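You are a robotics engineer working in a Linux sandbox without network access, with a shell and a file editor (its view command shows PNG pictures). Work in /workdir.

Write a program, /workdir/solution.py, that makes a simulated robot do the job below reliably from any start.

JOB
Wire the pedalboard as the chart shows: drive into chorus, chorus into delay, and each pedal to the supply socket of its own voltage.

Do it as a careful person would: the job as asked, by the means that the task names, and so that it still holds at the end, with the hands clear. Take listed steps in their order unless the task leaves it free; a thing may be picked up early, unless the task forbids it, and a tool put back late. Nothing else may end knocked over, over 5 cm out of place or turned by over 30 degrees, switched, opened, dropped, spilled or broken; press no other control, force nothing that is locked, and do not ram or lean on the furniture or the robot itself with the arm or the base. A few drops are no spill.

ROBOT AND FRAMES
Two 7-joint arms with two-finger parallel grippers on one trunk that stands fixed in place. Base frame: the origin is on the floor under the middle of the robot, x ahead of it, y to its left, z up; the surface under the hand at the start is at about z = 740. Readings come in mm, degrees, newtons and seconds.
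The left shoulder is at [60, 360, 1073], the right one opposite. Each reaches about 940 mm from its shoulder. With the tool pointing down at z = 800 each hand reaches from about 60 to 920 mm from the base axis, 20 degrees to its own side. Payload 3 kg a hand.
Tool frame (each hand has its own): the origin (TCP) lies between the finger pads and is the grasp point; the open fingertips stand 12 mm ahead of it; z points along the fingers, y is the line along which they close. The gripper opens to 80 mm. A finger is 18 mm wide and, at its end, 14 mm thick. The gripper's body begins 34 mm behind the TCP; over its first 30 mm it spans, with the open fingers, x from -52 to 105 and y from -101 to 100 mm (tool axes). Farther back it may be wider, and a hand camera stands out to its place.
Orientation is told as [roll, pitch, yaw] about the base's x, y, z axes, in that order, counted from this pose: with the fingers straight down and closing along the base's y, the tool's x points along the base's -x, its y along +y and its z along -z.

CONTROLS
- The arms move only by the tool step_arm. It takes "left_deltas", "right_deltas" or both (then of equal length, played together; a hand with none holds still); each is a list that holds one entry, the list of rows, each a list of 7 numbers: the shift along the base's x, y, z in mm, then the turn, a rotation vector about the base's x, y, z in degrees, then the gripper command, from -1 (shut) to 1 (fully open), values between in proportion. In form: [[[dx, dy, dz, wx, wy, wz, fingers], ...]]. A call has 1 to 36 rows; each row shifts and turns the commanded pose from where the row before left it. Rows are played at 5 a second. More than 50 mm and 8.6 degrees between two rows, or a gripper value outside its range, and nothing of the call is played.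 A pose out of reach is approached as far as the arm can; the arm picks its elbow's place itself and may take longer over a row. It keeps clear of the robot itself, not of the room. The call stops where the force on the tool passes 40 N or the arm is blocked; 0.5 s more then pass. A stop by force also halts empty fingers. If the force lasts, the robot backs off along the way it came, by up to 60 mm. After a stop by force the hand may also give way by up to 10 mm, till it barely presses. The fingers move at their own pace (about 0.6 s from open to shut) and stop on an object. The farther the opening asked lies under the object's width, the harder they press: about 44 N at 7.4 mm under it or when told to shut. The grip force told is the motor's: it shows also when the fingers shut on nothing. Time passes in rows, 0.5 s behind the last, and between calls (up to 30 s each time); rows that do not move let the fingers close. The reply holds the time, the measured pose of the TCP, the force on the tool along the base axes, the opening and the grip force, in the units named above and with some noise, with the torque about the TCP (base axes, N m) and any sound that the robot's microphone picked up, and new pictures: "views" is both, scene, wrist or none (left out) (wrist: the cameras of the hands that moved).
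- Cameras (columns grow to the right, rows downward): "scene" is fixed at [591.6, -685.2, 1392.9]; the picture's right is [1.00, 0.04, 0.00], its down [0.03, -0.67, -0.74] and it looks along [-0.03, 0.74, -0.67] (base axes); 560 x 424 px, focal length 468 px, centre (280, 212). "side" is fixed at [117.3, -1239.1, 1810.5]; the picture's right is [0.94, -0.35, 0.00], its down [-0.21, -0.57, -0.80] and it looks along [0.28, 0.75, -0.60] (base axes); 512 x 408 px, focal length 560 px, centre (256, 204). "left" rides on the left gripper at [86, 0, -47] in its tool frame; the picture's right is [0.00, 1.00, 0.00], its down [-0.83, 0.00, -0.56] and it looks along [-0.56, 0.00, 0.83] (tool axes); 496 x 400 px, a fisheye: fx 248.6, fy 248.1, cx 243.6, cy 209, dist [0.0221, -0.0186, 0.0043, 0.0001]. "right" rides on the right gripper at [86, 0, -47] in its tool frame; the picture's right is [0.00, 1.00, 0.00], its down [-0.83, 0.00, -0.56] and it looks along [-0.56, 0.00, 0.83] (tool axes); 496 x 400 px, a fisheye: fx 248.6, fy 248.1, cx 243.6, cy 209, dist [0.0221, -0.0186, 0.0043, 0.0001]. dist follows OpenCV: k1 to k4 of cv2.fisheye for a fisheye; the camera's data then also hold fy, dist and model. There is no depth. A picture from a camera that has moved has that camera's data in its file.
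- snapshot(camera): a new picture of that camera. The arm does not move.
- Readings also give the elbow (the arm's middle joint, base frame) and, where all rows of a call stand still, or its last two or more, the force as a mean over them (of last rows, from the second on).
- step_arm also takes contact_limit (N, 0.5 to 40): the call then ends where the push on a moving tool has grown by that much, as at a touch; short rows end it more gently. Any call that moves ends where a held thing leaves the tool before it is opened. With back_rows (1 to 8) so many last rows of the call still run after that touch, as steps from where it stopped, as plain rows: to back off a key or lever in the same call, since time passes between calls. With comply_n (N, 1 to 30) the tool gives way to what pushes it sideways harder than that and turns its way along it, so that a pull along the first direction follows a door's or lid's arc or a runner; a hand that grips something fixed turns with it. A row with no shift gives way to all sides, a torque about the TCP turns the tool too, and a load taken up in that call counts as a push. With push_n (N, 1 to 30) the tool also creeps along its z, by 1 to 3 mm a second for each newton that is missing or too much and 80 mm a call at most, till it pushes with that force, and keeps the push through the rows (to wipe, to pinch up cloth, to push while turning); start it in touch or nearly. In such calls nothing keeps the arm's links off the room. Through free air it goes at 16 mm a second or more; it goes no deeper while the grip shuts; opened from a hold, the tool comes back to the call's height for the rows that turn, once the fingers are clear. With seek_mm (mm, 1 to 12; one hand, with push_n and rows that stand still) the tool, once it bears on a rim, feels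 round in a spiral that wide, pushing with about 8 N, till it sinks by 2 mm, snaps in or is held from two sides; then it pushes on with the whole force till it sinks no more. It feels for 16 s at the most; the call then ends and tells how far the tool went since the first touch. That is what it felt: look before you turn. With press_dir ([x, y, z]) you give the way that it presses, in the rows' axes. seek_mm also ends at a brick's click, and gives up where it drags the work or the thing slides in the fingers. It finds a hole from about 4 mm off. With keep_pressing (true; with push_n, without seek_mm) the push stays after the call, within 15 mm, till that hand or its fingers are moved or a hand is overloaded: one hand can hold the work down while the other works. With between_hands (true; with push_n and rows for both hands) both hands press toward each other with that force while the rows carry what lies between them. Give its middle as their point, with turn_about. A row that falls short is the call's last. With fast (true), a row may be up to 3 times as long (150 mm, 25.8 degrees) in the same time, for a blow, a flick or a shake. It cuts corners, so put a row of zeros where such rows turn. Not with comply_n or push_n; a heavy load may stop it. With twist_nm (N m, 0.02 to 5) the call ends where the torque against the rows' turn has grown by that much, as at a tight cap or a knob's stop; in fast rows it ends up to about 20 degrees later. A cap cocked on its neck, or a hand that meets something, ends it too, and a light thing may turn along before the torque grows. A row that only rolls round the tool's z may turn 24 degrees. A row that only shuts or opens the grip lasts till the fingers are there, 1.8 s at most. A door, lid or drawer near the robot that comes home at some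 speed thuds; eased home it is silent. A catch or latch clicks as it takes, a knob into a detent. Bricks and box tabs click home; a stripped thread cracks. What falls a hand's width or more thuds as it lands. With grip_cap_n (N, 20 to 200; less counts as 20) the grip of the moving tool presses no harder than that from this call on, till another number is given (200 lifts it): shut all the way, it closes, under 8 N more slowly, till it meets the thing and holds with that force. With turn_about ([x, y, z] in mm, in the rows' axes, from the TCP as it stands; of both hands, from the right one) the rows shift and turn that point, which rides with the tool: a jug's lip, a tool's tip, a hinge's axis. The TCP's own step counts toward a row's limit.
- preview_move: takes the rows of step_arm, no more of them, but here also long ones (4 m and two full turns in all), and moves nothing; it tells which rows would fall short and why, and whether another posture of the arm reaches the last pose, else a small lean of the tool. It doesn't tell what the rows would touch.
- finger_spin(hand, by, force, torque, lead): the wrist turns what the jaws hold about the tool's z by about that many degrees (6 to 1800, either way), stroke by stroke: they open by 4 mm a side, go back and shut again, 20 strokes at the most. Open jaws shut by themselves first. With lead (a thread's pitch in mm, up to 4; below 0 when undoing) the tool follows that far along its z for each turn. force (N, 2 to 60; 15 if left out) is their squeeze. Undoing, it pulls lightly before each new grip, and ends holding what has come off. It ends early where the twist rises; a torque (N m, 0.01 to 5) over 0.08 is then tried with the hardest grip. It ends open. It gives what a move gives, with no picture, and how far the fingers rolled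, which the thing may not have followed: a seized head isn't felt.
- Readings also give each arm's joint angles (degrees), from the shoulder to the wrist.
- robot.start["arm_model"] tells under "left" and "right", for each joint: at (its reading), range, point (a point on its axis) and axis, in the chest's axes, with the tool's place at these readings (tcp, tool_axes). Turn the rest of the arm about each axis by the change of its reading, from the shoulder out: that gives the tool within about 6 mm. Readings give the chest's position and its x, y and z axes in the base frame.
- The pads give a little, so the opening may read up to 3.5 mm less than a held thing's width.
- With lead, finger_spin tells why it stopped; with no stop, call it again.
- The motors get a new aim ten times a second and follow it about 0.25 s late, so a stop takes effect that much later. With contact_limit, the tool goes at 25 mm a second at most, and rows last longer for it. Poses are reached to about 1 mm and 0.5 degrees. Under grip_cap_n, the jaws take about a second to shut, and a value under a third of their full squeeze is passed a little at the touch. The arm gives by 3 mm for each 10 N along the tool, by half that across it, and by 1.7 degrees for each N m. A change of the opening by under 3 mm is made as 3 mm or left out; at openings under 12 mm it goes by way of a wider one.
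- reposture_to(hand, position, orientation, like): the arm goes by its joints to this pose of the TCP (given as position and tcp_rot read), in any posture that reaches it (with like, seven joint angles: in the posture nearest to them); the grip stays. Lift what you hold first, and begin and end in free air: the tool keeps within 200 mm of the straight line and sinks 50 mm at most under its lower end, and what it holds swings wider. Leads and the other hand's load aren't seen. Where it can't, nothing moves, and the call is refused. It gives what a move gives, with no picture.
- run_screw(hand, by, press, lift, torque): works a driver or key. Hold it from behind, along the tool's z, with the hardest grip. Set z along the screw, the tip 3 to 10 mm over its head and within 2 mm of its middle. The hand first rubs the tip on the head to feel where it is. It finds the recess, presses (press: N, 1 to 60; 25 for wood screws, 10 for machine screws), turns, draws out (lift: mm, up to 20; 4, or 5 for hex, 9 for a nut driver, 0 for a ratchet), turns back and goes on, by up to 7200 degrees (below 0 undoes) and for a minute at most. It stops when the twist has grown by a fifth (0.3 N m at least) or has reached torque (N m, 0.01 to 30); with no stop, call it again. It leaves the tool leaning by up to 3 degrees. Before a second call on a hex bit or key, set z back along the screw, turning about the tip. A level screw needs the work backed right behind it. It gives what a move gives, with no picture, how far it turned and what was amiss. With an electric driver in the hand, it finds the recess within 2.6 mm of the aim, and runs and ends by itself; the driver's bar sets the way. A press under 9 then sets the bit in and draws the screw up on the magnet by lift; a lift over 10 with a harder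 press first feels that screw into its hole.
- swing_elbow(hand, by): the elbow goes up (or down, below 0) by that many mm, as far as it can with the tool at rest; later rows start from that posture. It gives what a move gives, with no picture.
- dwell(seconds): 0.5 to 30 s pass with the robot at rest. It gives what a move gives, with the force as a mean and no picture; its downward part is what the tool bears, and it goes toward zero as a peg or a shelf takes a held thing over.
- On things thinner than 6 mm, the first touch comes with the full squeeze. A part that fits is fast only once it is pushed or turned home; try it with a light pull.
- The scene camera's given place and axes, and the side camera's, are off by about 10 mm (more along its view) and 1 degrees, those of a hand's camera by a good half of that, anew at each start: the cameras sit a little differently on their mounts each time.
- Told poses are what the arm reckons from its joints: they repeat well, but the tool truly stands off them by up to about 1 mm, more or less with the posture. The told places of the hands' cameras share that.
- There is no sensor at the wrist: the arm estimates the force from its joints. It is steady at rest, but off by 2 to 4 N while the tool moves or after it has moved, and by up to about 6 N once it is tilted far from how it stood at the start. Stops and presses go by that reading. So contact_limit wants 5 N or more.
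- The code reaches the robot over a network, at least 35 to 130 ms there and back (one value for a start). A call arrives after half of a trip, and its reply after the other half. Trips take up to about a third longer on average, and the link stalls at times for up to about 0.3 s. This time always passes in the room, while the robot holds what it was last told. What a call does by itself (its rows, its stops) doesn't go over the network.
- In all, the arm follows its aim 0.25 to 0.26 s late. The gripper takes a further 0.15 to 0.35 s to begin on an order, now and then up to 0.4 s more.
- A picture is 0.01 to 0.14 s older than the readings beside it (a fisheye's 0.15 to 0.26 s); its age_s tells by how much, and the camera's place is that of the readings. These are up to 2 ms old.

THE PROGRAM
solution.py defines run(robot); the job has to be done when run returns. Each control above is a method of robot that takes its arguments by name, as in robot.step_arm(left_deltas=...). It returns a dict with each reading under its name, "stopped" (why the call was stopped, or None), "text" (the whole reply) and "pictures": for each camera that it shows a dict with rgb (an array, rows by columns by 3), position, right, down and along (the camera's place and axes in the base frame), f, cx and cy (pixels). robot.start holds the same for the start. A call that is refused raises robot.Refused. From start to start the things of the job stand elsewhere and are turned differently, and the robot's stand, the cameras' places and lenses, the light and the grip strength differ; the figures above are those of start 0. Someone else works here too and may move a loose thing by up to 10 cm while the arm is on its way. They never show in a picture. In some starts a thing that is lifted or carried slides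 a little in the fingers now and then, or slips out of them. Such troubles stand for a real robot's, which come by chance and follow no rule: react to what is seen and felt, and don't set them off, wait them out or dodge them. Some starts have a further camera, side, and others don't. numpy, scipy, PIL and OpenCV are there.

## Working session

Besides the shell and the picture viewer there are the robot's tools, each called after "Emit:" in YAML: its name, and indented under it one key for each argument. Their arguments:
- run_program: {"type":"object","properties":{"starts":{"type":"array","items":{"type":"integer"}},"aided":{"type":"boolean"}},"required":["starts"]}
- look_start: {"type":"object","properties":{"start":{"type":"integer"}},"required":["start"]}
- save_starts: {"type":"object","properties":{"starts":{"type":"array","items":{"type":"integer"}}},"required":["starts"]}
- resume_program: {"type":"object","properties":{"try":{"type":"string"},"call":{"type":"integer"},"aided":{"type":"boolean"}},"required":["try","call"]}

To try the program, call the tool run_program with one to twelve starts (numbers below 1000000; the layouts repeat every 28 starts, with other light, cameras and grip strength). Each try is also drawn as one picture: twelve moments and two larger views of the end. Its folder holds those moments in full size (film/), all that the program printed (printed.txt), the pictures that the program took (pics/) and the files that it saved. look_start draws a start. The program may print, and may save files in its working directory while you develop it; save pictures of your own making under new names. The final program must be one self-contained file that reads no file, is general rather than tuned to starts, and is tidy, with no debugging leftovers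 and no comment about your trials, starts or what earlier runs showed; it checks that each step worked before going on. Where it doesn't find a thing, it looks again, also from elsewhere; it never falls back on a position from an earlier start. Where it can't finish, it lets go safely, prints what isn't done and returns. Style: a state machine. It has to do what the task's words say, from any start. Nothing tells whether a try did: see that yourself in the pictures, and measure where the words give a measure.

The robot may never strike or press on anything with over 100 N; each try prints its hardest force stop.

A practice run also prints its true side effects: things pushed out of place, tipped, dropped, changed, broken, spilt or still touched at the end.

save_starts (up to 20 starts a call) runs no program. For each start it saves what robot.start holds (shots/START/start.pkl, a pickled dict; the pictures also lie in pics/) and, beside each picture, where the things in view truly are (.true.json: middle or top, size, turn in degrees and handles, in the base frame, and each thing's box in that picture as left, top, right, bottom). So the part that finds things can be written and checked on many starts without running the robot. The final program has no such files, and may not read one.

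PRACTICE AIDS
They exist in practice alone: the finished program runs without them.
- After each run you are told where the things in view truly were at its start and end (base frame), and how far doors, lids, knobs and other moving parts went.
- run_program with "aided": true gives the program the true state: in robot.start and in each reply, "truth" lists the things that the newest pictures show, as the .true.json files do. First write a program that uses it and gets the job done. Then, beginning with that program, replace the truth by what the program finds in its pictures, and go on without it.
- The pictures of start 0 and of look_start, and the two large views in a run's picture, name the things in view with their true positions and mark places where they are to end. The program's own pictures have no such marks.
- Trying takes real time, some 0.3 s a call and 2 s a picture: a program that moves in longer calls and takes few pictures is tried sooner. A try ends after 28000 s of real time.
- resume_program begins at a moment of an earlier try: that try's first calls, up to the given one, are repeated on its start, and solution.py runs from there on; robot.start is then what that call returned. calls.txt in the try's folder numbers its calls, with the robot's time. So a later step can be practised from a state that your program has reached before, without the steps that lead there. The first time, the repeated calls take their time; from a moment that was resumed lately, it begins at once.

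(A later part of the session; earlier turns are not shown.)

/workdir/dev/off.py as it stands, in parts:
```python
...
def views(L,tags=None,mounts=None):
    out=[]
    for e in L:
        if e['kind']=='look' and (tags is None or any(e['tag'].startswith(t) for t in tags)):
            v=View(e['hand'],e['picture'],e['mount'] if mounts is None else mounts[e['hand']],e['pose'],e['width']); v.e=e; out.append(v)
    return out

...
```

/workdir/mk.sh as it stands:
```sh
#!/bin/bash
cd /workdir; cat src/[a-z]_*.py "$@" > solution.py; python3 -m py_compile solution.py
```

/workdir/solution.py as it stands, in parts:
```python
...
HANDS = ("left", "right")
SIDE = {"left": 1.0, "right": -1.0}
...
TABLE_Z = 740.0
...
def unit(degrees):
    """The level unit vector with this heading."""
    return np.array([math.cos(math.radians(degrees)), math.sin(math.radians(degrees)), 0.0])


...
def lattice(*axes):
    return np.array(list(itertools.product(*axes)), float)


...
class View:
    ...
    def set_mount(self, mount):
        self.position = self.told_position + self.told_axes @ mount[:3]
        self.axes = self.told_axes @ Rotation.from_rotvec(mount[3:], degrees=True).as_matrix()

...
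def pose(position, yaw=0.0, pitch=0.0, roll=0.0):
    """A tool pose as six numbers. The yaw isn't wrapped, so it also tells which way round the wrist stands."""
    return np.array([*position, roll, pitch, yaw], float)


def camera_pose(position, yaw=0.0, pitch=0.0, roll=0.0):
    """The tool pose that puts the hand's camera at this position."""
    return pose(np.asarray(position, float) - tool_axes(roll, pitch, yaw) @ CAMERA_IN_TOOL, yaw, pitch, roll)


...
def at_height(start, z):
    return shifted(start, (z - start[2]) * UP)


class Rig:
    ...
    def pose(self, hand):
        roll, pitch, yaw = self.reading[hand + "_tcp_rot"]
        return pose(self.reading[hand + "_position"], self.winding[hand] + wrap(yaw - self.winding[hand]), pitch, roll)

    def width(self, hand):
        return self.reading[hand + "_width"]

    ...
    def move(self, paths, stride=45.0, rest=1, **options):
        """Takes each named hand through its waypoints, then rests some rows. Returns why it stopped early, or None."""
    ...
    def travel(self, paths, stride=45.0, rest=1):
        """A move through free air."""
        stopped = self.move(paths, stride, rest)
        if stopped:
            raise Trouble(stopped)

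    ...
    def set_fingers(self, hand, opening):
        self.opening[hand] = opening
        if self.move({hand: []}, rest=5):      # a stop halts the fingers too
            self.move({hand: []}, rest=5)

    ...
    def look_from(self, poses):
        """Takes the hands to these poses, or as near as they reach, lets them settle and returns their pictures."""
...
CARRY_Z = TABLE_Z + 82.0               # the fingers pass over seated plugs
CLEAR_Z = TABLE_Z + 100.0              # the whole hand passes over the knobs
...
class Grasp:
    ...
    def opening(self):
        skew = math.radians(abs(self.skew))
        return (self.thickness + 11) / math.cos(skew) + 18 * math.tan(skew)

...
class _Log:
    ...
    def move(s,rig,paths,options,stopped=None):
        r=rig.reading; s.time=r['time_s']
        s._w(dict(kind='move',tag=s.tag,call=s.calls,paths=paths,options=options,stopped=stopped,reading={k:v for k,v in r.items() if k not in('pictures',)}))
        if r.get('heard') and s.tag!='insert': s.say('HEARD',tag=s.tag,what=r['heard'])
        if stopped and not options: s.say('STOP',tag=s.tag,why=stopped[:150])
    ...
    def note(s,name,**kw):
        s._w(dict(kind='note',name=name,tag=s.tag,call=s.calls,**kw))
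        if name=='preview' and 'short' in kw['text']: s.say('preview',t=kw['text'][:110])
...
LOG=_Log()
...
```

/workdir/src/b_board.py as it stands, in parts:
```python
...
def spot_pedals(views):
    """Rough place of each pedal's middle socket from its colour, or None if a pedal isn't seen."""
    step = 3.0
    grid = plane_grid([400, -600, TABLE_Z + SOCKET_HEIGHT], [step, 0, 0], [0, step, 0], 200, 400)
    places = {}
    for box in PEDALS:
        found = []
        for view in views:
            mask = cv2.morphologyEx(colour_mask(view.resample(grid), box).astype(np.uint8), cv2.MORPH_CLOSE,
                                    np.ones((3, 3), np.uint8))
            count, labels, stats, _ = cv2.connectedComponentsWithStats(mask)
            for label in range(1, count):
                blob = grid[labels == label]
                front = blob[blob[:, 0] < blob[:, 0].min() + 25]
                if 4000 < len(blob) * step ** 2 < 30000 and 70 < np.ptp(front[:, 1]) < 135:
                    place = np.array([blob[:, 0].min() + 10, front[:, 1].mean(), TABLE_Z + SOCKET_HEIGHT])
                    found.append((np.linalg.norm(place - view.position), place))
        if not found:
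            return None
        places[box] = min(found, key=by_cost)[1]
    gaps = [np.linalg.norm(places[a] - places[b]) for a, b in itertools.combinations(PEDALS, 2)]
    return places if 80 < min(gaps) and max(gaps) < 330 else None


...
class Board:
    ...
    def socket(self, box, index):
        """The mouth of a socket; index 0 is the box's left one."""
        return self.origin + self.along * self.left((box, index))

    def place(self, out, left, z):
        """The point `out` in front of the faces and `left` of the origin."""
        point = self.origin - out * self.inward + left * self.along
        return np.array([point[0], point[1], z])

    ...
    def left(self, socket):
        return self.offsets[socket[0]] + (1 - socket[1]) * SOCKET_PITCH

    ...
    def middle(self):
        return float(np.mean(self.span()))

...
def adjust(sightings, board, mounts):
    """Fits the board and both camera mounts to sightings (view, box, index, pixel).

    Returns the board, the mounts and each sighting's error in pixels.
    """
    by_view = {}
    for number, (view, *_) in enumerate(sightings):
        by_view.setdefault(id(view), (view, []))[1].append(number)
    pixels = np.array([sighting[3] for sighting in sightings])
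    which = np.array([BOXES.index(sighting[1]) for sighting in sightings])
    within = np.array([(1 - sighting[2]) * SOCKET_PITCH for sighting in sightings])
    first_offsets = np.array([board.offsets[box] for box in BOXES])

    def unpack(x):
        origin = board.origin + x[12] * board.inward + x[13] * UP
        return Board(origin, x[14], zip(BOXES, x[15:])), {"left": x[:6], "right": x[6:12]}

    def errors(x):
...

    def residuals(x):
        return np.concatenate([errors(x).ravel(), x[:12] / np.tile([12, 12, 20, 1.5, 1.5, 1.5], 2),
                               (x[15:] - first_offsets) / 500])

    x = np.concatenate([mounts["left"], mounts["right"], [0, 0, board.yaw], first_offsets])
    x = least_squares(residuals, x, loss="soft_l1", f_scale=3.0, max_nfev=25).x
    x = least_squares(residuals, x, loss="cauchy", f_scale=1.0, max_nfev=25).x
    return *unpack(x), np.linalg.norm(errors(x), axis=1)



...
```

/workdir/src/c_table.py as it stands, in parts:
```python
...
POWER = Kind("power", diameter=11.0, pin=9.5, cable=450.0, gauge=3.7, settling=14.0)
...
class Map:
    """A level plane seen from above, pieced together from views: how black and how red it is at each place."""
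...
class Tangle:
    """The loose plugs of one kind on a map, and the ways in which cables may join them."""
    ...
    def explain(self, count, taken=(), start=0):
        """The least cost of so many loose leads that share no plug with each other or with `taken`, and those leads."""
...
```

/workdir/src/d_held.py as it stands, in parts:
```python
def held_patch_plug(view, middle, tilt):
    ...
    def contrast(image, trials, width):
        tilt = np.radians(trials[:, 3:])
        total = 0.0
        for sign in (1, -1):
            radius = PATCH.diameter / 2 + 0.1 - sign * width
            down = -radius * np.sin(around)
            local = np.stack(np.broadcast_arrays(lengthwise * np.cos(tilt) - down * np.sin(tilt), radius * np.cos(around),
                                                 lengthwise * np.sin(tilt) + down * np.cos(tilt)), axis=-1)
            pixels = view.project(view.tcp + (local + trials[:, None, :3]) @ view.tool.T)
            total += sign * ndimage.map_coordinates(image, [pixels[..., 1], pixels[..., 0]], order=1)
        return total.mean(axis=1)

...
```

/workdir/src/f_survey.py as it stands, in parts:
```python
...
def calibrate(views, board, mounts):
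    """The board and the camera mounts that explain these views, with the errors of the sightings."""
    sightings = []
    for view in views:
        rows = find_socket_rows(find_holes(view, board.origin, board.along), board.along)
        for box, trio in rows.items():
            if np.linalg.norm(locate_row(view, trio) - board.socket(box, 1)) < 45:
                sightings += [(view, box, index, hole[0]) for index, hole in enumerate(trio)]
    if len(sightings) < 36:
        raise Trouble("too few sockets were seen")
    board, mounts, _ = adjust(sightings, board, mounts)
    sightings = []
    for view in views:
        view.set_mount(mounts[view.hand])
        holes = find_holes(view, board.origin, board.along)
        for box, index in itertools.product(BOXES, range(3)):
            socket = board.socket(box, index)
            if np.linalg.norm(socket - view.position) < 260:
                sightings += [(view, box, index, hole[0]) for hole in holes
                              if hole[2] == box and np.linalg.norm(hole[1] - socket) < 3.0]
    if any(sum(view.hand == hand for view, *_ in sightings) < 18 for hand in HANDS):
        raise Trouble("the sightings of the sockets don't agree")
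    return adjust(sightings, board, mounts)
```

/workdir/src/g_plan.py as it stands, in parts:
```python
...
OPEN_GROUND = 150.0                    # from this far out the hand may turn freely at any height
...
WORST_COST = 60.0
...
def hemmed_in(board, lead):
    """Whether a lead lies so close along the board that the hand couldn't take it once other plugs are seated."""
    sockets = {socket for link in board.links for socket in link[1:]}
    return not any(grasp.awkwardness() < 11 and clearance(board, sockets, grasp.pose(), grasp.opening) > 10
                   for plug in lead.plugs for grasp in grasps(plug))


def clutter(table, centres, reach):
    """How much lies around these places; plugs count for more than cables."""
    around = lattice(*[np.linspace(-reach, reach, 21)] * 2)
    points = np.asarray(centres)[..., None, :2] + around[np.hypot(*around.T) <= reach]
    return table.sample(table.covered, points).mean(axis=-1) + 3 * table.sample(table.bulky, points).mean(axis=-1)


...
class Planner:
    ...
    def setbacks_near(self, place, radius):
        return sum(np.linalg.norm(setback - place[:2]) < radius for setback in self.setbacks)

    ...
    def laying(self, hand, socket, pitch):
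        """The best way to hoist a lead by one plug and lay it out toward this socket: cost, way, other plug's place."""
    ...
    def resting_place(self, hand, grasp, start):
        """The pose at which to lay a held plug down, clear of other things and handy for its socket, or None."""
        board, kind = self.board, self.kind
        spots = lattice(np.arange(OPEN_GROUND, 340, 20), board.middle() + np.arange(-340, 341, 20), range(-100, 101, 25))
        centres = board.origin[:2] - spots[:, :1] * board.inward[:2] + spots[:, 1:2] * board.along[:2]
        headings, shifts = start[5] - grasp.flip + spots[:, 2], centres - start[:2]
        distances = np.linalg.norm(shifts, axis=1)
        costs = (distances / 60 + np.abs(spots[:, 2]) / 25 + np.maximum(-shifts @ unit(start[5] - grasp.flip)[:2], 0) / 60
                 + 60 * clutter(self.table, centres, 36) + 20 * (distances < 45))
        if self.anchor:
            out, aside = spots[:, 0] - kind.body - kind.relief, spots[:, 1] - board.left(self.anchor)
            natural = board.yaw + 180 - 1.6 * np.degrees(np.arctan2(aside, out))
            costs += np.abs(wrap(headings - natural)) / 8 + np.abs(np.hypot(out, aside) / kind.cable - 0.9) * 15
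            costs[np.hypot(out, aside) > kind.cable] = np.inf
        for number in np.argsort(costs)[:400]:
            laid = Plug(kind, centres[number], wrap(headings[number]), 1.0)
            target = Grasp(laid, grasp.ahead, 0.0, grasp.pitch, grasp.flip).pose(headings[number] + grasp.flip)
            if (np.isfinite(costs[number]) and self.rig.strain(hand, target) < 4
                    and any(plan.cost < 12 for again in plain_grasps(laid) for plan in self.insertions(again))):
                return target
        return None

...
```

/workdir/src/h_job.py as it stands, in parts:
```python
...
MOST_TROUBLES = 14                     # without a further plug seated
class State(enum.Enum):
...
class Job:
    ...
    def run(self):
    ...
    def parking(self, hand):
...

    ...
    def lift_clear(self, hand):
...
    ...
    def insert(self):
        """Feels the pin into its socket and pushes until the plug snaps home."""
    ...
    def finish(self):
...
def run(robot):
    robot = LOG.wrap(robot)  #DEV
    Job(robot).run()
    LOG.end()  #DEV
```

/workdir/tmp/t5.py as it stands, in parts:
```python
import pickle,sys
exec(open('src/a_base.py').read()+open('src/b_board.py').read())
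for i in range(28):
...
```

```bash
cd /workdir && cat src/h_job.py; cat src/z_dev.py
```

```text
# ---------------------------------------------------------------- the job

# Camera stands over the table, as distance in front of the boxes, height, pitch and shifts along them.
SURVEY_STANDS = ((165, 290, 18, (-115, 115)), (270, 290, 25, (-60, 170)), (110, 250, 5, (-170, 60)))
MOST_ROUNDS = 60                       # of looking at the table and acting
MOST_RAKINGS = 5                       # before the first plug is seated
MOST_TROUBLES = 14                     # without a further plug seated


class State(enum.Enum):
    FIND_BOARD = enum.auto()
    SURVEY = enum.auto()
    RAKE = enum.auto()
    APPROACH = enum.auto()
    GRIP = enum.auto()
    CARRY = enum.auto()
    INSERT = enum.auto()
    RELEASE = enum.auto()
    SET_DOWN = enum.auto()
    UNPLUG = enum.auto()
    RECOVER = enum.auto()
    CHECK_SOCKETS = enum.auto()
    FINISH = enum.auto()
    DONE = enum.auto()


class Job:
    """The state machine. Each state is a method of the same name that returns the next state or raises Trouble."""

    def __init__(self, robot):
        self.rig = Rig(robot)
        self.board = None
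        self.seated = set()                # sockets that hold their plug
        self.planner = self.plan = None
        self.held = None                   # the held plug's middle in tool axes, and the pitch that makes it level
        self.untouched = []                # the plugs as they lay before the present lead was hoisted
        self.expected = None               # where that lead's loose plug should lie
        self.setbacks = []                 # places where a grasp came to nothing
        self.rounds = self.troubles = self.rakings = 0
        self.tries = 0                     # approaches since a plug last went into a socket

    def run(self):
        state = State.FIND_BOARD
        state = LOG.resume(self, state)  #DEV
        while state is not State.DONE:
            LOG.tag = state.name.lower()  #DEV
            try:
                state = getattr(self, state.name.lower())()
            except (Trouble, self.rig.robot.Refused) as trouble:
                print(f"{state.name}: {trouble}")
                LOG.say("TROUBLE", what=str(trouble)[:150])  #DEV
                self.troubles += 1
                state = State.FINISH if self.troubles > MOST_TROUBLES + 3 else State.RECOVER

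    # ---- helpers

    def parking(self, hand):
        return pose([510, (self.board.origin[1] if self.board else 0) + SIDE[hand] * 450, 1080])

    def holds(self):
        return self.held is not None and self.rig.width(self.plan.hand) > self.plan.grasp.thickness - 4.5

    def carry_along(self, waypoints, stride=30.0, rest=1):
        LOG.slip(self, waypoints, stride)  #DEV
        self.rig.travel({self.plan.hand: waypoints}, stride, rest)
        if not self.holds():
            raise Trouble("the plug has left the fingers")

    def descend(self, target, by_feel=14.0):
        """Lowers the hand to a pose, the last part by feel. Returns how far above it the hand was stopped."""
        rig, hand = self.rig, self.plan.hand
        rig.travel({hand: [shifted(target, by_feel * UP)]}, stride=25)
        if not rig.move({hand: [target]}, stride=2, rest=2, contact_limit=6):
            return 0.0
        rig.travel({hand: [shifted(rig.pose(hand), 0.6 * UP)]})
        return rig.pose(hand)[2] - target[2]

    def lift_clear(self, hand):
        """Raises a hand by feel. If a cable has caught on it, it dips and moves toward the board to slacken that."""
        rig = self.rig
        for _ in range(4):
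            if not rig.move({hand: [at_height(rig.pose(hand), CLEAR_Z + 50)]}, stride=5, contact_limit=9):
                return
            if self.board:
                here = rig.pose(hand)
                slack = np.clip(self.board.coordinates(here[:3])[0] - 55, 0, 25) * self.board.inward
                rig.move({hand: [at_height(shifted(here, slack), TABLE_Z + 52)]}, stride=5, contact_limit=15)

    def shut_on_plug(self):
        rig, hand, grasp = self.rig, self.plan.hand, self.plan.grasp
        kind = grasp.plug.kind
        rig.set_fingers(hand, 0.0)
        if not grasp.thickness - 4.5 < rig.width(hand) < kind.diameter + 0.5:
            raise Trouble(f"the fingers shut to {rig.width(hand)} mm, which isn't the plug")
        here = rig.pose(hand)
        middle = np.array([*grasp.plug.centre, TABLE_Z + grasp.raised + kind.diameter / 2])
        self.held = ((middle - here[:3]) @ tool_axes(*here[3:]) * [1, 0, 1], grasp.pitch)

    def open_link(self):
        """The link to work on: one that is begun, else the next in the order of the task."""
        unfinished = [link for link in self.board.links if not self.seated.issuperset(link[1:])]
        return max(unfinished, key=lambda link: len(self.seated.intersection(link[1:])), default=None)

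    def adopt(self, plans):
        """Takes the first of these plans that the arm can follow while the other one is parked."""
        for plan in itertools.islice(plans, 8):
            idle = HANDS[1 - HANDS.index(plan.hand)]
            if np.abs(self.rig.pose(idle) - self.parking(idle)).max() > 5:
                self.rig.move({idle: [self.parking(idle)]}, stride=35)
            if self.rig.reaches(plan.hand, [at_height(plan.start, CLEAR_Z + 50), plan.start, *plan.way]):
                self.plan = plan
                LOG.plan(self)  #DEV
                return True
        return False

    def look_over_table(self, out, height, pitch, shifts):
        rig, board, views = self.rig, self.board, []
        if self.expected is not None:
            out = max(out, min(board.coordinates(self.expected)[0] - 120, 260))
        for shift in shifts[::-1] if self.plan and self.plan.hand == "right" else shifts:
            views += rig.look_from({hand: camera_pose(board.place(out, board.middle() + shift + SIDE[hand] * 230,
                                                                  TABLE_Z + height), board.yaw, pitch) for hand in HANDS})
        for hand in HANDS:
            rig.straighten_elbow(hand)
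        return views

    def suspicion(self, plug):
        """What speaks against a plug being the loose end of the lead that is half plugged in."""
        unmoved = any(np.linalg.norm(plug.centre - old.centre) < 10 and abs(wrap(plug.heading - old.heading)) < 20
                      for old in self.untouched)
        return 15 * unmoved + (0 if self.expected is None else min(np.linalg.norm(plug.centre - self.expected) / 25, 10))

    # ---- states

    def find_board(self):
        rig = self.rig
        pedals = search_pedals(rig)
        if pedals is None:
            raise Trouble("the pedals aren't in sight")
        board, views = first_board(rig, pedals)
        if board is None:
            raise Trouble("the sockets aren't in sight")
        views += calibration_views(rig, board)
        board, rig.mounts, _ = calibrate(views, board, rig.mounts)
        LOG.note("board", board=vars(board), mounts=rig.mounts, err=_)  #DEV
        board.links = read_wiring(views, board)
        self.board = board
        return State.SURVEY

    def survey(self):
        """Looks over the table, from further stands if need be, and plans the next move."""
        rig, board, link = self.rig, self.board, self.open_link()
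        self.rounds += 1
        if self.rounds > MOST_ROUNDS or self.troubles > MOST_TROUBLES:
            return State.FINISH
        if LOG.enough():  #DEV
            return State.FINISH  #DEV
        if rig.heard("pop") or link is None:
            return State.CHECK_SOCKETS
        kind, views = link[0], []
        loose = {sort: sum(other[0] is sort and not self.seated.intersection(other[1:]) for other in board.links)
                 for sort in (PATCH, POWER)}
        heels = {socket: board.socket(*socket) - (kind.body + kind.relief) * board.inward
                 for other in board.links for socket in other[1:]
                 if other[0] is kind and self.seated.intersection(other[1:]) == {socket}}
        other_heels = [heel for socket, heel in heels.items() if socket not in link]
        corners = np.array([board.place(out, board.middle() + side * WORK_WIDTH, 0)[:2]
                            for out in (-125, 430) for side in (-1, 1)])
        rig.opening = {hand: 80.0 for hand in HANDS}
        for stand in SURVEY_STANDS:
            views += self.look_over_table(*stand)
            table = Map(views, board, self.seated, corners.min(axis=0), corners.max(axis=0), 1.0, 5.0)
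            self.planner = planner = Planner(rig, board, table, link, self.seated, self.setbacks)
            tangle = Tangle(table, kind)
            leads = tangle.explain(loose[kind])[1]
            if not self.seated and self.rakings < MOST_RAKINGS:
                hemmed = [lead for lead in leads + Tangle(table, POWER).explain(loose[POWER])[1] if hemmed_in(board, lead)]
                if self.adopt(planner.rakings(hemmed)):
                    LOG.survey(self, link, loose[kind], tangle.plugs, [p for lead in hemmed for p in lead.plugs])  #DEV
                    return State.RAKE
            if planner.anchor:
                wanted = list(filter(None, [tangle.tethered_plug(heels[planner.anchor], other_heels, loose[kind],
                                                                 self.suspicion)]))
            else:
                wanted = self.untouched = [plug for lead in leads for plug in lead.plugs]
            LOG.survey(self, link, loose[kind], tangle.plugs, wanted)  #DEV
            if self.adopt(planner.plans(wanted, 48 - 8 * self.tries if planner.anchor else WORST_COST)):
                return State.APPROACH
        if planner.anchor and self.adopt(planner.regrips(planner.anchor, 0.0, lay_out=True)):
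            self.untouched = tangle.plugs
            self.setbacks.append(self.plan.landing)
            return State.UNPLUG
        if not planner.anchor and self.adopt(planner.rakings(leads)):
            return State.RAKE
        raise Trouble(f"no {kind.name} lead is to be had")

    def rake(self):
        """Draws a lead that can't be taken where it lies out into the open with the shut fingers."""
        rig, plan = self.rig, self.plan
        self.rakings += 1
        self.setbacks.append(plan.start[:2])
        rig.opening[plan.hand] = 1.0
        rig.travel({plan.hand: [at_height(plan.start, CLEAR_Z + 50), at_height(plan.start, CLEAR_Z)]}, rest=4)
        short = self.descend(plan.start, by_feel=30)
        LOG.say("rake", short=short, w=rig.width(plan.hand))  #DEV
        if short < PATCH.diameter + 1:
            rig.move({plan.hand: [shifted(plan.way[0], short * UP)]}, stride=5, contact_limit=12)
        rig.travel({plan.hand: [at_height(rig.pose(plan.hand), CLEAR_Z)]}, stride=20)
        return State.SURVEY

    def approach(self):
        """Goes over the chosen plug and places it exactly, in case it has been moved or was misjudged."""
        rig, plan, grasp = self.rig, self.plan, self.plan.grasp
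        plug, above = grasp.plug, at_height(plan.start, CLEAR_Z)
        above[4] = min(above[4], 15)
        self.setbacks.append(above[:2])
        self.tries += 1
        rig.travel({plan.hand: [at_height(above, CLEAR_Z + 50), above]}, rest=4)
        view = rig.look(plan.hand)
        table = Map([view], self.board, self.seated, plug.centre - 75, plug.centre + 75, 0.5, plug.kind.diameter / 2)
        found = [without_parallax(seen, view) for seen in find_plugs(table, plug.kind, margin=1.2, least=0.72)]
        found = [seen for seen in found if np.linalg.norm(plug.offset(seen.centre) / [30, 13]) < 1]
        LOG.close(self, found)  #DEV
        found = [seen for seen in found
                 if seen.score > found[0].score - 0.05 and abs(wrap(seen.heading - plug.heading)) < 25]
        if not found:
            raise Trouble("the plug isn't where it was seen")
        grasp.plug = found[0]
        if clearance(self.board, self.seated, grasp.pose(), grasp.opening) < 3:
            raise Trouble("the plug lies too near the board for this grasp")
        in_the_way = table.covered if plug.kind is POWER else table.bulky      # a seated lead's cable doesn't lie flat
        if grasp.beside(table, in_the_way) > 0.05 and self.planner.setbacks_near(plug.centre, 40) < 2:
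            self.setbacks.append(plug.centre)
            raise Trouble("something lies against the plug")
        grasp.crowded = grasp.crowding(table, table.covered) > 0.025
        return State.GRIP

    def grip(self):
        """Shuts the fingers just above the table, or just above any cable that lies beside the plug."""
        rig, plan, grasp = self.rig, self.plan, self.plan.grasp
        spare = POWER.gauge + 0.4 if grasp.crowded and abs(grasp.pitch) <= 10 else 1.0
        target = shifted(grasp.pose(plan.start[5]), spare * UP)
        rig.opening[plan.hand] = grasp.opening
        rig.travel({plan.hand: [at_height(target, CLEAR_Z - 5)]})
        short = self.descend(target)
        LOG.say("grip", short=short, crowded=grasp.crowded, dz=rig.pose(plan.hand)[2] - target[2])  #DEV
        if spare + short > grasp.plug.kind.diameter / 2 + 3:
            raise Trouble("the fingers came down on something beside the plug")
        self.shut_on_plug()
        return State.CARRY

    def unplug(self):
        """Takes a plug that is in a socket and draws it out."""
        rig, plan, grasp = self.rig, self.plan, self.plan.grasp
        target = plan.start
        rig.opening[plan.hand] = grasp.plug.kind.diameter + 8
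        rig.travel({plan.hand: [at_height(target, CLEAR_Z + 50), at_height(target, CARRY_Z)]}, rest=3)
        if self.descend(target) > 4:
            raise Trouble("the fingers came down on something beside the socket")
        self.seated.discard(plan.socket)
        self.shut_on_plug()
        self.carry_along([shifted(target, -(grasp.plug.kind.pin + 14) * self.board.inward)], stride=4, rest=3)
        rig.heard("pop")
        return State.INSERT if plan.landing is None else State.CARRY

    def carry(self):
        plan = self.plan
        way = self.planner.withdrawal(self.rig.pose(plan.hand))
        if plan.socket is None:
            self.carry_along(way)
            return State.SET_DOWN
        if plan.landing is None:
            self.carry_along(way + plan.way, rest=4)
        else:
            self.carry_along(way + plan.way[:1], stride=35)
            self.rig.wait(plan.grasp.plug.kind.settling)
            self.expected = plan.landing
            self.carry_along(plan.way[1:], rest=4)
        return State.INSERT

    def home_pose(self):
        """The pose at which the held plug is seated."""
        (middle, pitch), yaw = self.held, self.board.yaw + self.plan.grasp.flip
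        place = self.board.socket(*self.plan.socket) - self.plan.grasp.plug.kind.body / 2 * self.board.inward
        return pose(place - tool_axes(0, pitch, yaw) @ middle, yaw, pitch)

    def insert(self):
        """Feels the pin into its socket and pushes until the plug snaps home."""
        rig, hand, inward = self.rig, self.plan.hand, self.board.inward
        kind = self.plan.grasp.plug.kind
        for search in (5, 8):
            if kind is PATCH:
                LOG.guess = self.held  #DEV
                self.held = held_patch_plug(rig.look(hand), *self.held)
                LOG.say("held", guess=LOG.guess, measured=self.held, fit=LOG.fit)  #DEV
                least, most = self.plan.grasp.pitch_range
                if not (least < self.held[1] < most and self.held[0][0] < 2):
                    raise Trouble("the plug sits badly in the fingers")
            home = self.home_pose()
            ready = shifted(home, -(kind.pin + 6) * inward)
            self.carry_along([at_height(ready, rig.pose(hand)[2]), ready], stride=12)
            rig.heard("snap")
            rig.move({hand: []}, rest=4, push_n=20, seek_mm=search, press_dir=inward.tolist())
            seated, short = rig.heard("snap"), (home - rig.pose(hand))[:3] @ inward
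            LOG.say("seek", off=rig.pose(hand) - home, snap=seated, w=rig.width(hand))  #DEV
            if not seated and self.holds() and short < (kind.pin - 5 if kind is PATCH else kind.pin):
                self.push_home(home)
                seated, short = rig.heard("snap"), (home - rig.pose(hand))[:3] @ inward
                LOG.say("push", off=rig.pose(hand) - home, snap=seated, w=rig.width(hand))  #DEV
            if seated and short < 7:
                return State.RELEASE
            back = shifted(rig.pose(hand), (short - kind.pin - 12) * inward)
            self.carry_along([back, at_height(back, CARRY_Z)], stride=8, rest=4)
            rig.heard("pop")
        raise Trouble(f"the {kind.name} plug didn't go home")

    def push_home(self, home):
        """With the pin's tip in the socket, brings the plug into line and pushes it in.

        A plug that sits tipped in the fingers leaves the hand too high or too low, which tells how to lean it.
        """
        rig, hand, grasp, inward = self.rig, self.plan.hand, self.plan.grasp, self.board.inward
        here, kind = rig.pose(hand), grasp.plug.kind
        short = (home - here)[:3] @ inward
        if short > 20 or kind is POWER:
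            lever = (short + kind.body / 2 - BODY_GRIP) * (-1 if grasp.flip else 1)
            pitch = np.clip(here[4] - math.degrees((here[2] - home[2]) / lever), *grasp.pitch_range)
            straight = shifted(here, (home - here)[:3] - short * inward)
            straight[2:] = here[2] + lever * math.radians(pitch - here[4]), home[3], pitch, home[5]
            rig.move({hand: [straight]}, stride=2)
            self.held = (self.held[0], pitch)
        rig.move({hand: [shifted(rig.pose(hand), (short + 9) * inward)]}, stride=3, contact_limit=28)
        rig.move({hand: [shifted(rig.pose(hand), -0.5 * inward)]})

    def release(self):
        rig, plan = self.rig, self.plan
        self.seated.add(plan.socket)
        self.held, self.tries, self.expected = None, 0, plan.landing
        if not plan.grasp.raised:
            self.troubles, self.setbacks = 0, []
        rig.set_fingers(plan.hand, plan.grasp.plug.kind.diameter + 6)
        rig.travel({plan.hand: [at_height(shifted(rig.pose(plan.hand), -3 * self.board.inward), CLEAR_Z)]}, stride=15)
        return State.SURVEY

    def set_down(self):
        rig, plan = self.rig, self.plan
        self.carry_along(plan.way[:1])
        self.descend(shifted(plan.way[1], 2 * UP))
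        self.held, self.expected = None, plan.way[1][:2]
        rig.set_fingers(plan.hand, plan.grasp.opening)
        rig.travel({plan.hand: [at_height(rig.pose(plan.hand), CLEAR_Z)]}, stride=25)
        return State.SURVEY

    def recover(self):
        """Lays down what is still held, or else brings empty hands up out of the way."""
        rig, plan = self.rig, self.plan
        if self.holds() and plan.socket is not None:
            plan.socket = None
            target = self.planner.resting_place(plan.hand, plan.grasp, rig.pose(plan.hand))
            if target is not None:
                plan.way = [at_height(target, CARRY_Z), target]
                return State.SET_DOWN
        self.held = None
        for hand in HANDS:
            if rig.opening[hand] == 0:
                if rig.width(hand) > 0.8 and rig.pose(hand)[2] > CARRY_Z:
                    rig.move({hand: [at_height(rig.pose(hand), CARRY_Z)]}, stride=25)
                rig.set_fingers(hand, rig.width(hand) + 8)
                self.expected = rig.pose(hand)[:2]
            if rig.pose(hand)[2] < CLEAR_Z + 50:
                self.lift_clear(hand)
        return State.SURVEY if self.board else State.FIND_BOARD

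    def check_sockets(self):
        """Looks at all seated plugs from above. One that stands out is put in again, one that is gone is fetched."""
        rig, board = self.rig, self.board
        rig.opening = {hand: 80.0 for hand in HANDS}
        corners = np.array([board.place(out, board.middle() + left, 0)[:2] for out in (-10, 90) for left in (-260, 260)])
        levels = []
        for out, shift in ((50, 55), (70, -55)):
            views = rig.look_from({hand: camera_pose(board.place(out, board.middle() + shift + SIDE[hand] * 150,
                                                                 TABLE_Z + 200), board.yaw, -4) for hand in HANDS})
            levels.append(Map(views, board, (), corners.min(axis=0), corners.max(axis=0), 0.5, board.origin[2] - TABLE_Z))
        gaps = {(link, socket): seat_gap(levels, board, link[0], socket)
                for link in board.links for socket in link[1:] if socket in self.seated}
        LOG.note("gaps", gaps=[(l[0].name, s, g) for (l, s), g in gaps.items()])  #DEV
        LOG.say("gaps", gaps=list(gaps.values()))  #DEV
        for (_, socket), gap in gaps.items():
            if gap is None:
                self.seated.discard(socket)
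                self.untouched, self.expected = [], None
        for (link, socket), gap in gaps.items():
            if gap is not None and gap > 3.0:
                self.planner = Planner(rig, board, levels[0], link, self.seated - {socket}, [])
                if self.adopt(self.planner.regrips(socket, gap, lay_out=False)):
                    return State.UNPLUG
        return State.SURVEY if self.open_link() else State.FINISH

    def finish(self):
        rig = self.rig
        rig.opening = {hand: 80.0 for hand in HANDS}
        rig.move({hand: [at_height(rig.pose(hand), max(rig.pose(hand)[2], CLEAR_Z + 50)), self.parking(hand)]
                  for hand in HANDS})
        if self.board is None:
            print("Not done: the board wasn't found, so nothing is wired.")
        else:
            undone = [f"{a[0]} to {b[0]}" for _, a, b in self.board.links if not self.seated.issuperset((a, b))]
            print("Not done: " + ", ".join(undone) + "." if undone else "The pedalboard is wired.")
        return State.DONE


def run(robot):
    robot = LOG.wrap(robot)  #DEV
    Job(robot).run()
    LOG.end()  #DEV


import pickle, time
np.set_printoptions(suppress=True,precision=1,linewidth=200)
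class _Log:
    def __init__(s): s.tag=''; s.f=None; s.t0=time.time(); s.truth=None; s.time=0; s.txt=None; s.calls=0
    def _w(s,item):
        if s.f is None: s.f=open('log.pkl','wb')
        pickle.dump(item,s.f); s.f.flush()
    def say(s,name,**kw):
        if s.txt is None: s.txt=open('log.txt','w')
        f=lambda v: '%.1f'%v if isinstance(v,float) else '('+' '.join(map(f,v))+')' if isinstance(v,(tuple,list)) else str(v)
        s.txt.write('%3d %4.0f %4.0f %s %s\n'%(s.calls,s.time,time.time()-s.t0,name,' '.join(k+'='+f(v) for k,v in kw.items()))); s.txt.flush()
    def move(s,rig,paths,options,stopped=None):
        r=rig.reading; s.time=r['time_s']
        s._w(dict(kind='move',tag=s.tag,call=s.calls,paths=paths,options=options,stopped=stopped,reading={k:v for k,v in r.items() if k not in('pictures',)}))
        if r.get('heard') and s.tag!='insert': s.say('HEARD',tag=s.tag,what=r['heard'])
        if stopped and not options: s.say('STOP',tag=s.tag,why=stopped[:150])
    def look(s,rig,view):
        s._w(dict(kind='look',tag=s.tag,call=s.calls,hand=view.hand,picture=view.picture,mount=rig.mounts[view.hand].copy(),pose=rig.pose(view.hand),width=rig.width(view.hand),time=rig.reading['time_s'],truth=s.truth))
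    def note(s,name,**kw):
        s._w(dict(kind='note',name=name,tag=s.tag,call=s.calls,**kw))
        if name=='preview' and 'short' in kw['text']: s.say('preview',t=kw['text'][:110])
    def P(s,p): return '%.0f,%.0f@%.0f:%.2f'%(*p.centre,p.heading,p.score)
    def enough(s): return s.time>1300 or s.calls>700
    def survey(s,job,link,free,plugs,wanted):
        ch=s.choices if job.planner.anchor else []
        s.note('survey',link=(link[0].name,*link[1:]),seated=set(job.seated),free=free,untouched=[(p.centre,p.heading) for p in job.untouched],expected=job.expected,setbacks=list(job.setbacks))
        s.say('survey',link=link[0].name,n=len(plugs),plugs=[s.P(p) for p in wanted],costs=[float(c[0]) for c in ch[:3]],exp=job.expected)
    def plan(s,job):
        p=job.plan; g=p.grasp
        if g is None: return s.say('PLAN RAKE',hand=p.hand,a=p.start,b=p.way[0],cost=float(p.cost))
        s.say('PLAN',hand=p.hand,plug=s.P(g.plug),g=(g.ahead,g.skew,g.pitch,g.flip),yaw=float(p.start[5]),to=p.socket or p.way[-1],cost=float(p.cost))
    def close(s,job,found):
        s.note('close',plug=(job.plan.grasp.plug.kind.name,job.plan.grasp.plug.centre,job.plan.grasp.plug.heading))
        s.say('close',found=[s.P(p) for p in found])
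    def resume(s,job,state):
        if job.rig.reading['time_s']<1: return state
        def when(line):
            run,call,_=line.split()
            return abs([float(l.split()[1]) for l in open(f'/workdir/runs/{run}/calls.txt') if l.split()[0]==call][0]-job.rig.reading['time_s'])
        run,call,name=min(open('/workdir/resume.txt').read().strip().split('\n'),key=when).split(); f=open(f'/workdir/runs/{run}/log.pkl','rb'); L=[]
        s.say('resume',run=run,call=call); s.calls=int(call)
        try:
            while True: L.append(pickle.load(f))
        except EOFError: pass
        n=[e for e in L if e['kind']=='note' and e['name']=='board'][0]; b=n['board']; s._w(n)
        job.board=Board(b['origin'],b['yaw'],b['offsets']); job.rig.mounts=n['mounts']
        job.board.links=read_wiring([View(e['hand'],e['picture'],n['mounts'][e['hand']],e['pose'],e['width']) for e in L if e['kind']=='look' and e['tag']=='find_board'],job.board)
        N=[e for e in L if e['kind']=='note' and e['name'] in('survey','gaps')]; nxt=([e for e in N if e['call']>=int(call)]+N[-1:])[0]
        job.seated=set(nxt['seated']) if 'seated' in nxt else {g[1] for g in nxt['gaps']}
        job.expected=nxt.get('expected'); job.untouched=[Plug(POWER,c,h,1) for c,h in nxt.get('untouched',[])]
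        for e in L:
            if e['kind']=='move' and e['call']<=int(call):
                for h,p in e['paths'].items():
                    if len(p): job.rig.winding[h]=p[-1][5]
        return State[name]
    SLIP=0.0; slips=0; rng=None
    def slip(s,job,waypoints,stride):
        rig,hand=job.rig,job.plan.hand
        if s.rng is None: s.rng=np.random.default_rng(int(abs(rig.robot.start['left_position'][0]*1000+rig.robot.start['right_position'][2]*77)))
        if s.slips>=3 or s.rng.random()>=s.SLIP: return
        s.slips+=1; T=rig._trace(hand,waypoints,stride,8.0); k=s.rng.integers(1,len(T))
        rig.move({hand:T[1:k+1]},stride+1,rest=0); rig.opening[hand]=25; rig.move({hand:[]},rest=5); rig.opening[hand]=0; rig.move({hand:[]},rest=5)
        s.say('SLIP',tag=s.tag,at=rig.pose(hand),w=rig.width(hand))
        if not job.holds():
            rig.move({hand:T[k:k+3]},stride+1); raise Trouble('injected slip')
    def end(s): s.say('end',real=time.time()-s.t0,cpu=time.process_time())
    def wrap(s,robot):
        robot.start.setdefault('arm_model',pickle.load(open('/workdir/shots/0/start.pkl','rb'))['arm_model'])
        class P:
            def __getattr__(_,n):
                f=getattr(robot,n)
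                if n not in('snapshot','step_arm','preview_move','reposture_to','swing_elbow','dwell'): return f
                def g(**k):
                    s.calls+=1; r=f(**k)
                    if n=='snapshot': s.truth=r.get('truth')
                    return r
                return g
        return P()
LOG=_Log()
```

```bash
cd /workdir && cat tmp/ed.py && cp -r src old/v032 && python3 - <<'E'
import re
def sub(f,a,b):
    p='src/'+f; s=open(p).read(); assert s.count(a)==1,(f,a,s.count(a)); open(p,'w').write(s.replace(a,b))
sub('h_job.py','''                state = State.FINISH if self.troubles > MOST_TROUBLES + 3 else State.RECOVER

    # ---- helpers
''','''                state = self.after_trouble(state)
        self.report()

    # ---- helpers

    def after_trouble(self, state):
        if state is State.FINISH:
            return State.DONE
        return State.FINISH if self.troubles > MOST_TROUBLES + 3 else State.RECOVER

    def report(self):
        if self.board is None:
            print("Not done: the board wasn't found, so nothing is wired.")
            return
        undone = [f"{a[0]} to {b[0]}" for _, a, b in self.board.links if not self.seated.issuperset((a, b))]
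        print("Not done: " + ", ".join(undone) + "." if undone else "The pedalboard is wired.")
''')
sub('h_job.py','''    def shut_on_plug(self):''','''    def free_hands(self):
        """Lets go, low over the table, of whatever the fingers are shut on, and raises both hands."""
        rig, self.held = self.rig, None
        for hand in HANDS:
            if rig.opening[hand] == 0:
                if rig.width(hand) > 0.8 and rig.pose(hand)[2] > CARRY_Z:
                    rig.move({hand: [at_height(rig.pose(hand), CARRY_Z)]}, stride=25)
                rig.set_fingers(hand, rig.width(hand) + 8)
                self.expected = rig.pose(hand)[:2]
            if rig.pose(hand)[2] < CLEAR_Z + 50:
                self.lift_clear(hand)

    def shut_on_plug(self):''')
sub('h_job.py','''        self.held = None
        for hand in HANDS:
            if rig.opening[hand] == 0:
                if rig.width(hand) > 0.8 and rig.pose(hand)[2] > CARRY_Z:
                    rig.move({hand: [at_height(rig.pose(hand), CARRY_Z)]}, stride=25)
                rig.set_fingers(hand, rig.width(hand) + 8)
                self.expected = rig.pose(hand)[:2]
            if rig.pose(hand)[2] < CLEAR_Z + 50:
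                self.lift_clear(hand)
        return State.SURVEY if self.board else State.FIND_BOARD''','''        self.free_hands()
        return State.SURVEY if self.board else State.FIND_BOARD''')
s=open('src/h_job.py').read()
i=s.index('    def finish(self):'); j=s.index('def run(robot):')
s=s[:i]+'''    def finish(self):
        self.free_hands()
        self.rig.opening = {hand: 80.0 for hand in HANDS}
        self.rig.travel({hand: [self.parking(hand)] for hand in HANDS})
        return State.DONE


'''+s[j:]
open('src/h_job.py','w').write(s)
sub('h_job.py','''        board, rig.mounts, _ = calibrate(views, board, rig.mounts)
        LOG.note("board", board=vars(board), mounts=rig.mounts, err=_)  #DEV''','''        board, rig.mounts = calibrate(views, board, rig.mounts)
        LOG.note("board", board=vars(board), mounts=rig.mounts)  #DEV''')
sub('b_board.py','''    """Fits the board and both camera mounts to sightings (view, box, index, pixel).

    Returns the board, the mounts and each sighting's error in pixels.
    """''','''    """The board and both camera mounts, fitted to sightings (view, box, index, pixel)."""''')
sub('b_board.py','''    return *unpack(x), np.linalg.norm(errors(x), axis=1)

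''','''    return unpack(x)
''')
sub('f_survey.py','''"""The board and the camera mounts that explain these views, with the errors of the sightings."""''','''"""The board and the camera mounts that explain these views. The views take on those mounts."""''')
sub('f_survey.py','board, mounts, _ = adjust(sightings, board, mounts)','board, mounts = adjust(sightings, board, mounts)')
sub('f_survey.py','''    return adjust(sightings, board, mounts)
''','''    board, mounts = adjust(sightings, board, mounts)
    for view in views:
        view.set_mount(mounts[view.hand])
    return board, mounts
''')
E
cat > final.sh <<'E'
#!/bin/bash
cd /workdir
python3 - <<'P'
import glob,re
parts=[]
for f in sorted(glob.glob('src/[a-h]_*.py')):
    t=''.join(l for l in open(f) if '#DEV' not in l)
    parts.append(t.strip('\n'))
s='\n\n\n'.join(parts)+'\n'
s=re.sub(r'\n{4,}','\n\n\n',s)
open('solution.py','w').write(s)
P
python3 -m py_compile solution.py
E
chmod +x final.sh; ./final.sh; wc solution.py; grep -n "LOG\|DEV\|open(" solution.py; awk 'length>120{print FILENAME":"FNR": "length}' solution.py; python3 -m pyflakes solution.py; python3 -m pycodestyle --max-line-length=120 solution.py | head
```

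```text
def sub(f,a,b,n=1):
    f='/workdir/src/'+f
    s=open(f).read(); assert s.count(a)>=1,(f,a); assert n!=1 or s.count(a)==1,(f,a,s.count(a)); open(f,'w').write(s.replace(a,b))
def between(f,a,b,new):
    f='/workdir/src/'+f
    s=open(f).read(); assert s.count(a)==1,(f,a,s.count(a)); i=s.index(a); j=s.index(b,i) if b else len(s); open(f,'w').write(s[:i]+new+s[j:])
 1698 10420 88533 solution.py
solution.py:428: 121
solution.py:688: 122
solution.py:1059: 121
solution.py:1129: 122
solution.py:1137: 121
solution.py:1156: 121
solution.py:1183: 123
solution.py:1206: 121
solution.py:1211: 121
solution.py:1215: 122
solution.py:1253: 122
solution.py:1435: 122
solution.py:1444: 121
solution.py:1487: 123
solution.py:1671: 121
solution.py:1676: 122
python3.13: No module named pyflakes
python3.13: No module named pycodestyle
```

```bash
cd /workdir && awk 'length>120{print FILENAME":"FNR": "$0}' src/[a-h]_*.py | grep -v "#DEV"; cat > tmp/flake.py <<'E'
import ast,sys,re,builtins,symtable
src=open(sys.argv[1]).read(); t=ast.parse(src)
names=set()
for n in ast.walk(t):
    if isinstance(n,(ast.FunctionDef,ast.ClassDef)): names.add(n.name)
    if isinstance(n,ast.Attribute) and isinstance(n.ctx,ast.Store): names.add(n.attr)
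    if isinstance(n,ast.alias): names.add(n.asname or n.name)
for n in t.body:
    if isinstance(n,ast.Assign):
        for m in ast.walk(n.targets[0]):
            if isinstance(m,ast.Name): names.add(m.id)
loads=set()
for n in ast.walk(t):
    if isinstance(n,ast.Name) and isinstance(n.ctx,ast.Load): loads.add(n.id)
    if isinstance(n,ast.Attribute) and isinstance(n.ctx,ast.Load): loads.add(n.attr)
print('unused',sorted(names-loads))
for f in ast.walk(t):
    if isinstance(f,ast.FunctionDef):
        st={n.id for n in ast.walk(f) if isinstance(n,ast.Name) and isinstance(n.ctx,ast.Store)}|{a.arg for a in f.args.args}
        ld={n.id for n in ast.walk(f) if isinstance(n,ast.Name) and isinstance(n.ctx,ast.Load)}
        if st-ld-{'_','self'}: print(f.name,st-ld)
top=symtable.symtable(src,'s','exec'); G={s.get_name() for s in top.get_symbols() if s.is_assigned() or s.is_imported()}
def walk(tb):
    for s in tb.get_symbols():
        if s.is_global() and s.is_referenced() and s.get_name() not in G and not hasattr(builtins,s.get_name()): print('undefined',tb.get_name(),s.get_name())
    for c in tb.get_children(): walk(c)
walk(top)
E
python3 tmp/flake.py solution.py
```

```text
src/c_table.py:104:         """Black is what has no colour and is much darker than the table right around it, so that shadows don't count."""
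src/d_held.py:21:             local = np.stack(np.broadcast_arrays(lengthwise * np.cos(tilt) - down * np.sin(tilt), radius * np.cos(around),
src/g_plan.py:101:     """The ways to take a plug. A patch plug isn't flipped, since the camera has to see it from behind in the fingers."""
src/g_plan.py:171:         return pose(self.board.place(self.kind.nose + 14, self.board.left(socket), CARRY_Z), self.board.yaw + flip, pitch)
src/g_plan.py:179:         """Place and heading of a cable `length` from its seated plug, if it bends by `turn` to the left of the board."""
src/g_plan.py:198:         """From where the lead hangs free down to its socket. A cable is stiff, so the hand arcs about the other plug."""
src/g_plan.py:225:                     + 25 * clutter(self.table, landing, 50) + max(230 - out, 0) / 30 + 6 * self.setbacks_near(landing, 30))
src/g_plan.py:248:         return min(WORST_COST, *(self.laying(*choice)[0] for choice in itertools.product(HANDS, self.sockets, (0, -10))))
src/g_plan.py:253:         spots = lattice(np.arange(OPEN_GROUND, 340, 20), board.middle() + np.arange(-340, 341, 20), range(-100, 101, 25))
src/g_plan.py:257:         costs = (distances / 60 + np.abs(spots[:, 2]) / 25 + np.maximum(-shifts @ unit(start[5] - grasp.flip)[:2], 0) / 60
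src/g_plan.py:295:         """Plans that take a plug which stands `gap` out of its socket, and put it back, after a new laying or at once."""
src/h_job.py:149:                                                                   TABLE_Z + height), board.yaw, pitch) for hand in HANDS})
src/h_job.py:158:         return 15 * unmoved + (0 if self.expected is None else min(np.linalg.norm(plug.centre - self.expected) / 25, 10))
src/h_job.py:204:                 hemmed = [lead for lead in leads + Tangle(table, POWER).explain(loose[POWER])[1] if hemmed_in(board, lead)]
src/h_job.py:397:         corners = np.array([board.place(out, board.middle() + left, 0)[:2] for out in (-10, 90) for left in (-260, 260)])
src/h_job.py:402:             levels.append(Map(views, board, (), corners.min(axis=0), corners.max(axis=0), 0.5, board.origin[2] - TABLE_Z))
unused ['__init__', 'carry', 'check_sockets', 'find_board', 'finish', 'grip', 'insert', 'rake', 'recover', 'release', 'set_down', 'survey', 'unplug']
spot_pedals {'stats', '_'}
```

```bash
cd /workdir && python3 - <<'E'
import sys; sys.path.insert(0,'tmp')
from ed import sub
sub('c_table.py','''"""Black is what has no colour and is much darker than the table right around it, so that shadows don't count."""''','''"""Black is what has no colour and is much darker than the table right around it, which a shadow isn't."""''')
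sub('d_held.py','''            down = -radius * np.sin(around)
            local = np.stack(np.broadcast_arrays(lengthwise * np.cos(tilt) - down * np.sin(tilt), radius * np.cos(around),
''','''            across, down = radius * np.cos(around), -radius * np.sin(around)
            local = np.stack(np.broadcast_arrays(lengthwise * np.cos(tilt) - down * np.sin(tilt), across,
''')
sub('g_plan.py','''"""The ways to take a plug. A patch plug isn't flipped, since the camera has to see it from behind in the fingers."""''','''"""The ways to take a plug. A patch plug isn't flipped: the camera has to see it from behind in the fingers."""''')
sub('g_plan.py','''        return pose(self.board.place(self.kind.nose + 14, self.board.left(socket), CARRY_Z), self.board.yaw + flip, pitch)''','''        place = self.board.place(self.kind.nose + 14, self.board.left(socket), CARRY_Z)
        return pose(place, self.board.yaw + flip, pitch)''')
sub('g_plan.py','''"""Place and heading of a cable `length` from its seated plug, if it bends by `turn` to the left of the board."""''','''"""Place and heading of a cable `length` from its seated plug, if it bends by `turn` to the board's left."""''')
sub('g_plan.py','''"""From where the lead hangs free down to its socket. A cable is stiff, so the hand arcs about the other plug."""''','''"""From where the lead hangs free down to its socket. Cable is stiff: the hand arcs about the other plug."""''')
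sub('g_plan.py','''                    + 25 * clutter(self.table, landing, 50) + max(230 - out, 0) / 30 + 6 * self.setbacks_near(landing, 30))''','''                    + 25 * clutter(self.table, landing, 50) + max(230 - out, 0) / 30
                    + 6 * self.setbacks_near(landing, 30))''')
sub('g_plan.py','''        return min(WORST_COST, *(self.laying(*choice)[0] for choice in itertools.product(HANDS, self.sockets, (0, -10))))''','''        choices = itertools.product(HANDS, self.sockets, (0, -10))
        return min(WORST_COST, *(self.laying(*choice)[0] for choice in choices))''')
sub('g_plan.py','''        spots = lattice(np.arange(OPEN_GROUND, 340, 20), board.middle() + np.arange(-340, 341, 20), range(-100, 101, 25))''','''        spots = lattice(np.arange(OPEN_GROUND, 340, 20), board.middle() + np.arange(-340, 341, 20),
                        range(-100, 101, 25))''')
sub('g_plan.py','''        distances = np.linalg.norm(shifts, axis=1)
        costs = (distances / 60 + np.abs(spots[:, 2]) / 25 + np.maximum(-shifts @ unit(start[5] - grasp.flip)[:2], 0) / 60
''','''        distances, backward = np.linalg.norm(shifts, axis=1), -shifts @ unit(start[5] - grasp.flip)[:2]
        costs = (distances / 60 + np.abs(spots[:, 2]) / 25 + np.maximum(backward, 0) / 60
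''')
sub('g_plan.py','''"""Plans that take a plug which stands `gap` out of its socket, and put it back, after a new laying or at once."""''','''"""Plans that take a plug standing `gap` out of its socket and put it back, at once or after a new laying."""''')
sub('h_job.py','''            views += rig.look_from({hand: camera_pose(board.place(out, board.middle() + shift + SIDE[hand] * 230,
                                                                  TABLE_Z + height), board.yaw, pitch) for hand in HANDS})''','''            places = {hand: board.place(out, board.middle() + shift + SIDE[hand] * 230, TABLE_Z + height)
                      for hand in HANDS}
            views += rig.look_from({hand: camera_pose(places[hand], board.yaw, pitch) for hand in HANDS})''')
sub('h_job.py','''        return 15 * unmoved + (0 if self.expected is None else min(np.linalg.norm(plug.centre - self.expected) / 25, 10))''','''        astray = 0 if self.expected is None else np.linalg.norm(plug.centre - self.expected)
        return 15 * unmoved + min(astray / 25, 10)''')
sub('h_job.py','''                hemmed = [lead for lead in leads + Tangle(table, POWER).explain(loose[POWER])[1] if hemmed_in(board, lead)]''','''                hemmed = [lead for lead in leads + Tangle(table, POWER).explain(loose[POWER])[1]
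                          if hemmed_in(board, lead)]''')
sub('h_job.py','''        corners = np.array([board.place(out, board.middle() + left, 0)[:2] for out in (-10, 90) for left in (-260, 260)])''','''        corners = np.array([board.place(out, board.middle() + left, 0)[:2]
                            for out in (-10, 90) for left in (-260, 260)])''')
sub('h_job.py','''            levels.append(Map(views, board, (), corners.min(axis=0), corners.max(axis=0), 0.5, board.origin[2] - TABLE_Z))''','''            levels.append(Map(views, board, (), corners.min(axis=0), corners.max(axis=0), 0.5,
                              board.origin[2] - TABLE_Z))''')
sub('b_board.py','''count, labels, stats, _ = cv2.connectedComponentsWithStats(mask)''','''count, labels = cv2.connectedComponents(mask)''')
E
./final.sh; awk 'length>120' solution.py; python3 tmp/flake.py solution.py; cp solution.py old/final1.py
```

```text
unused ['__init__', 'carry', 'check_sockets', 'find_board', 'finish', 'grip', 'insert', 'rake', 'recover', 'release', 'set_down', 'survey', 'unplug']
```

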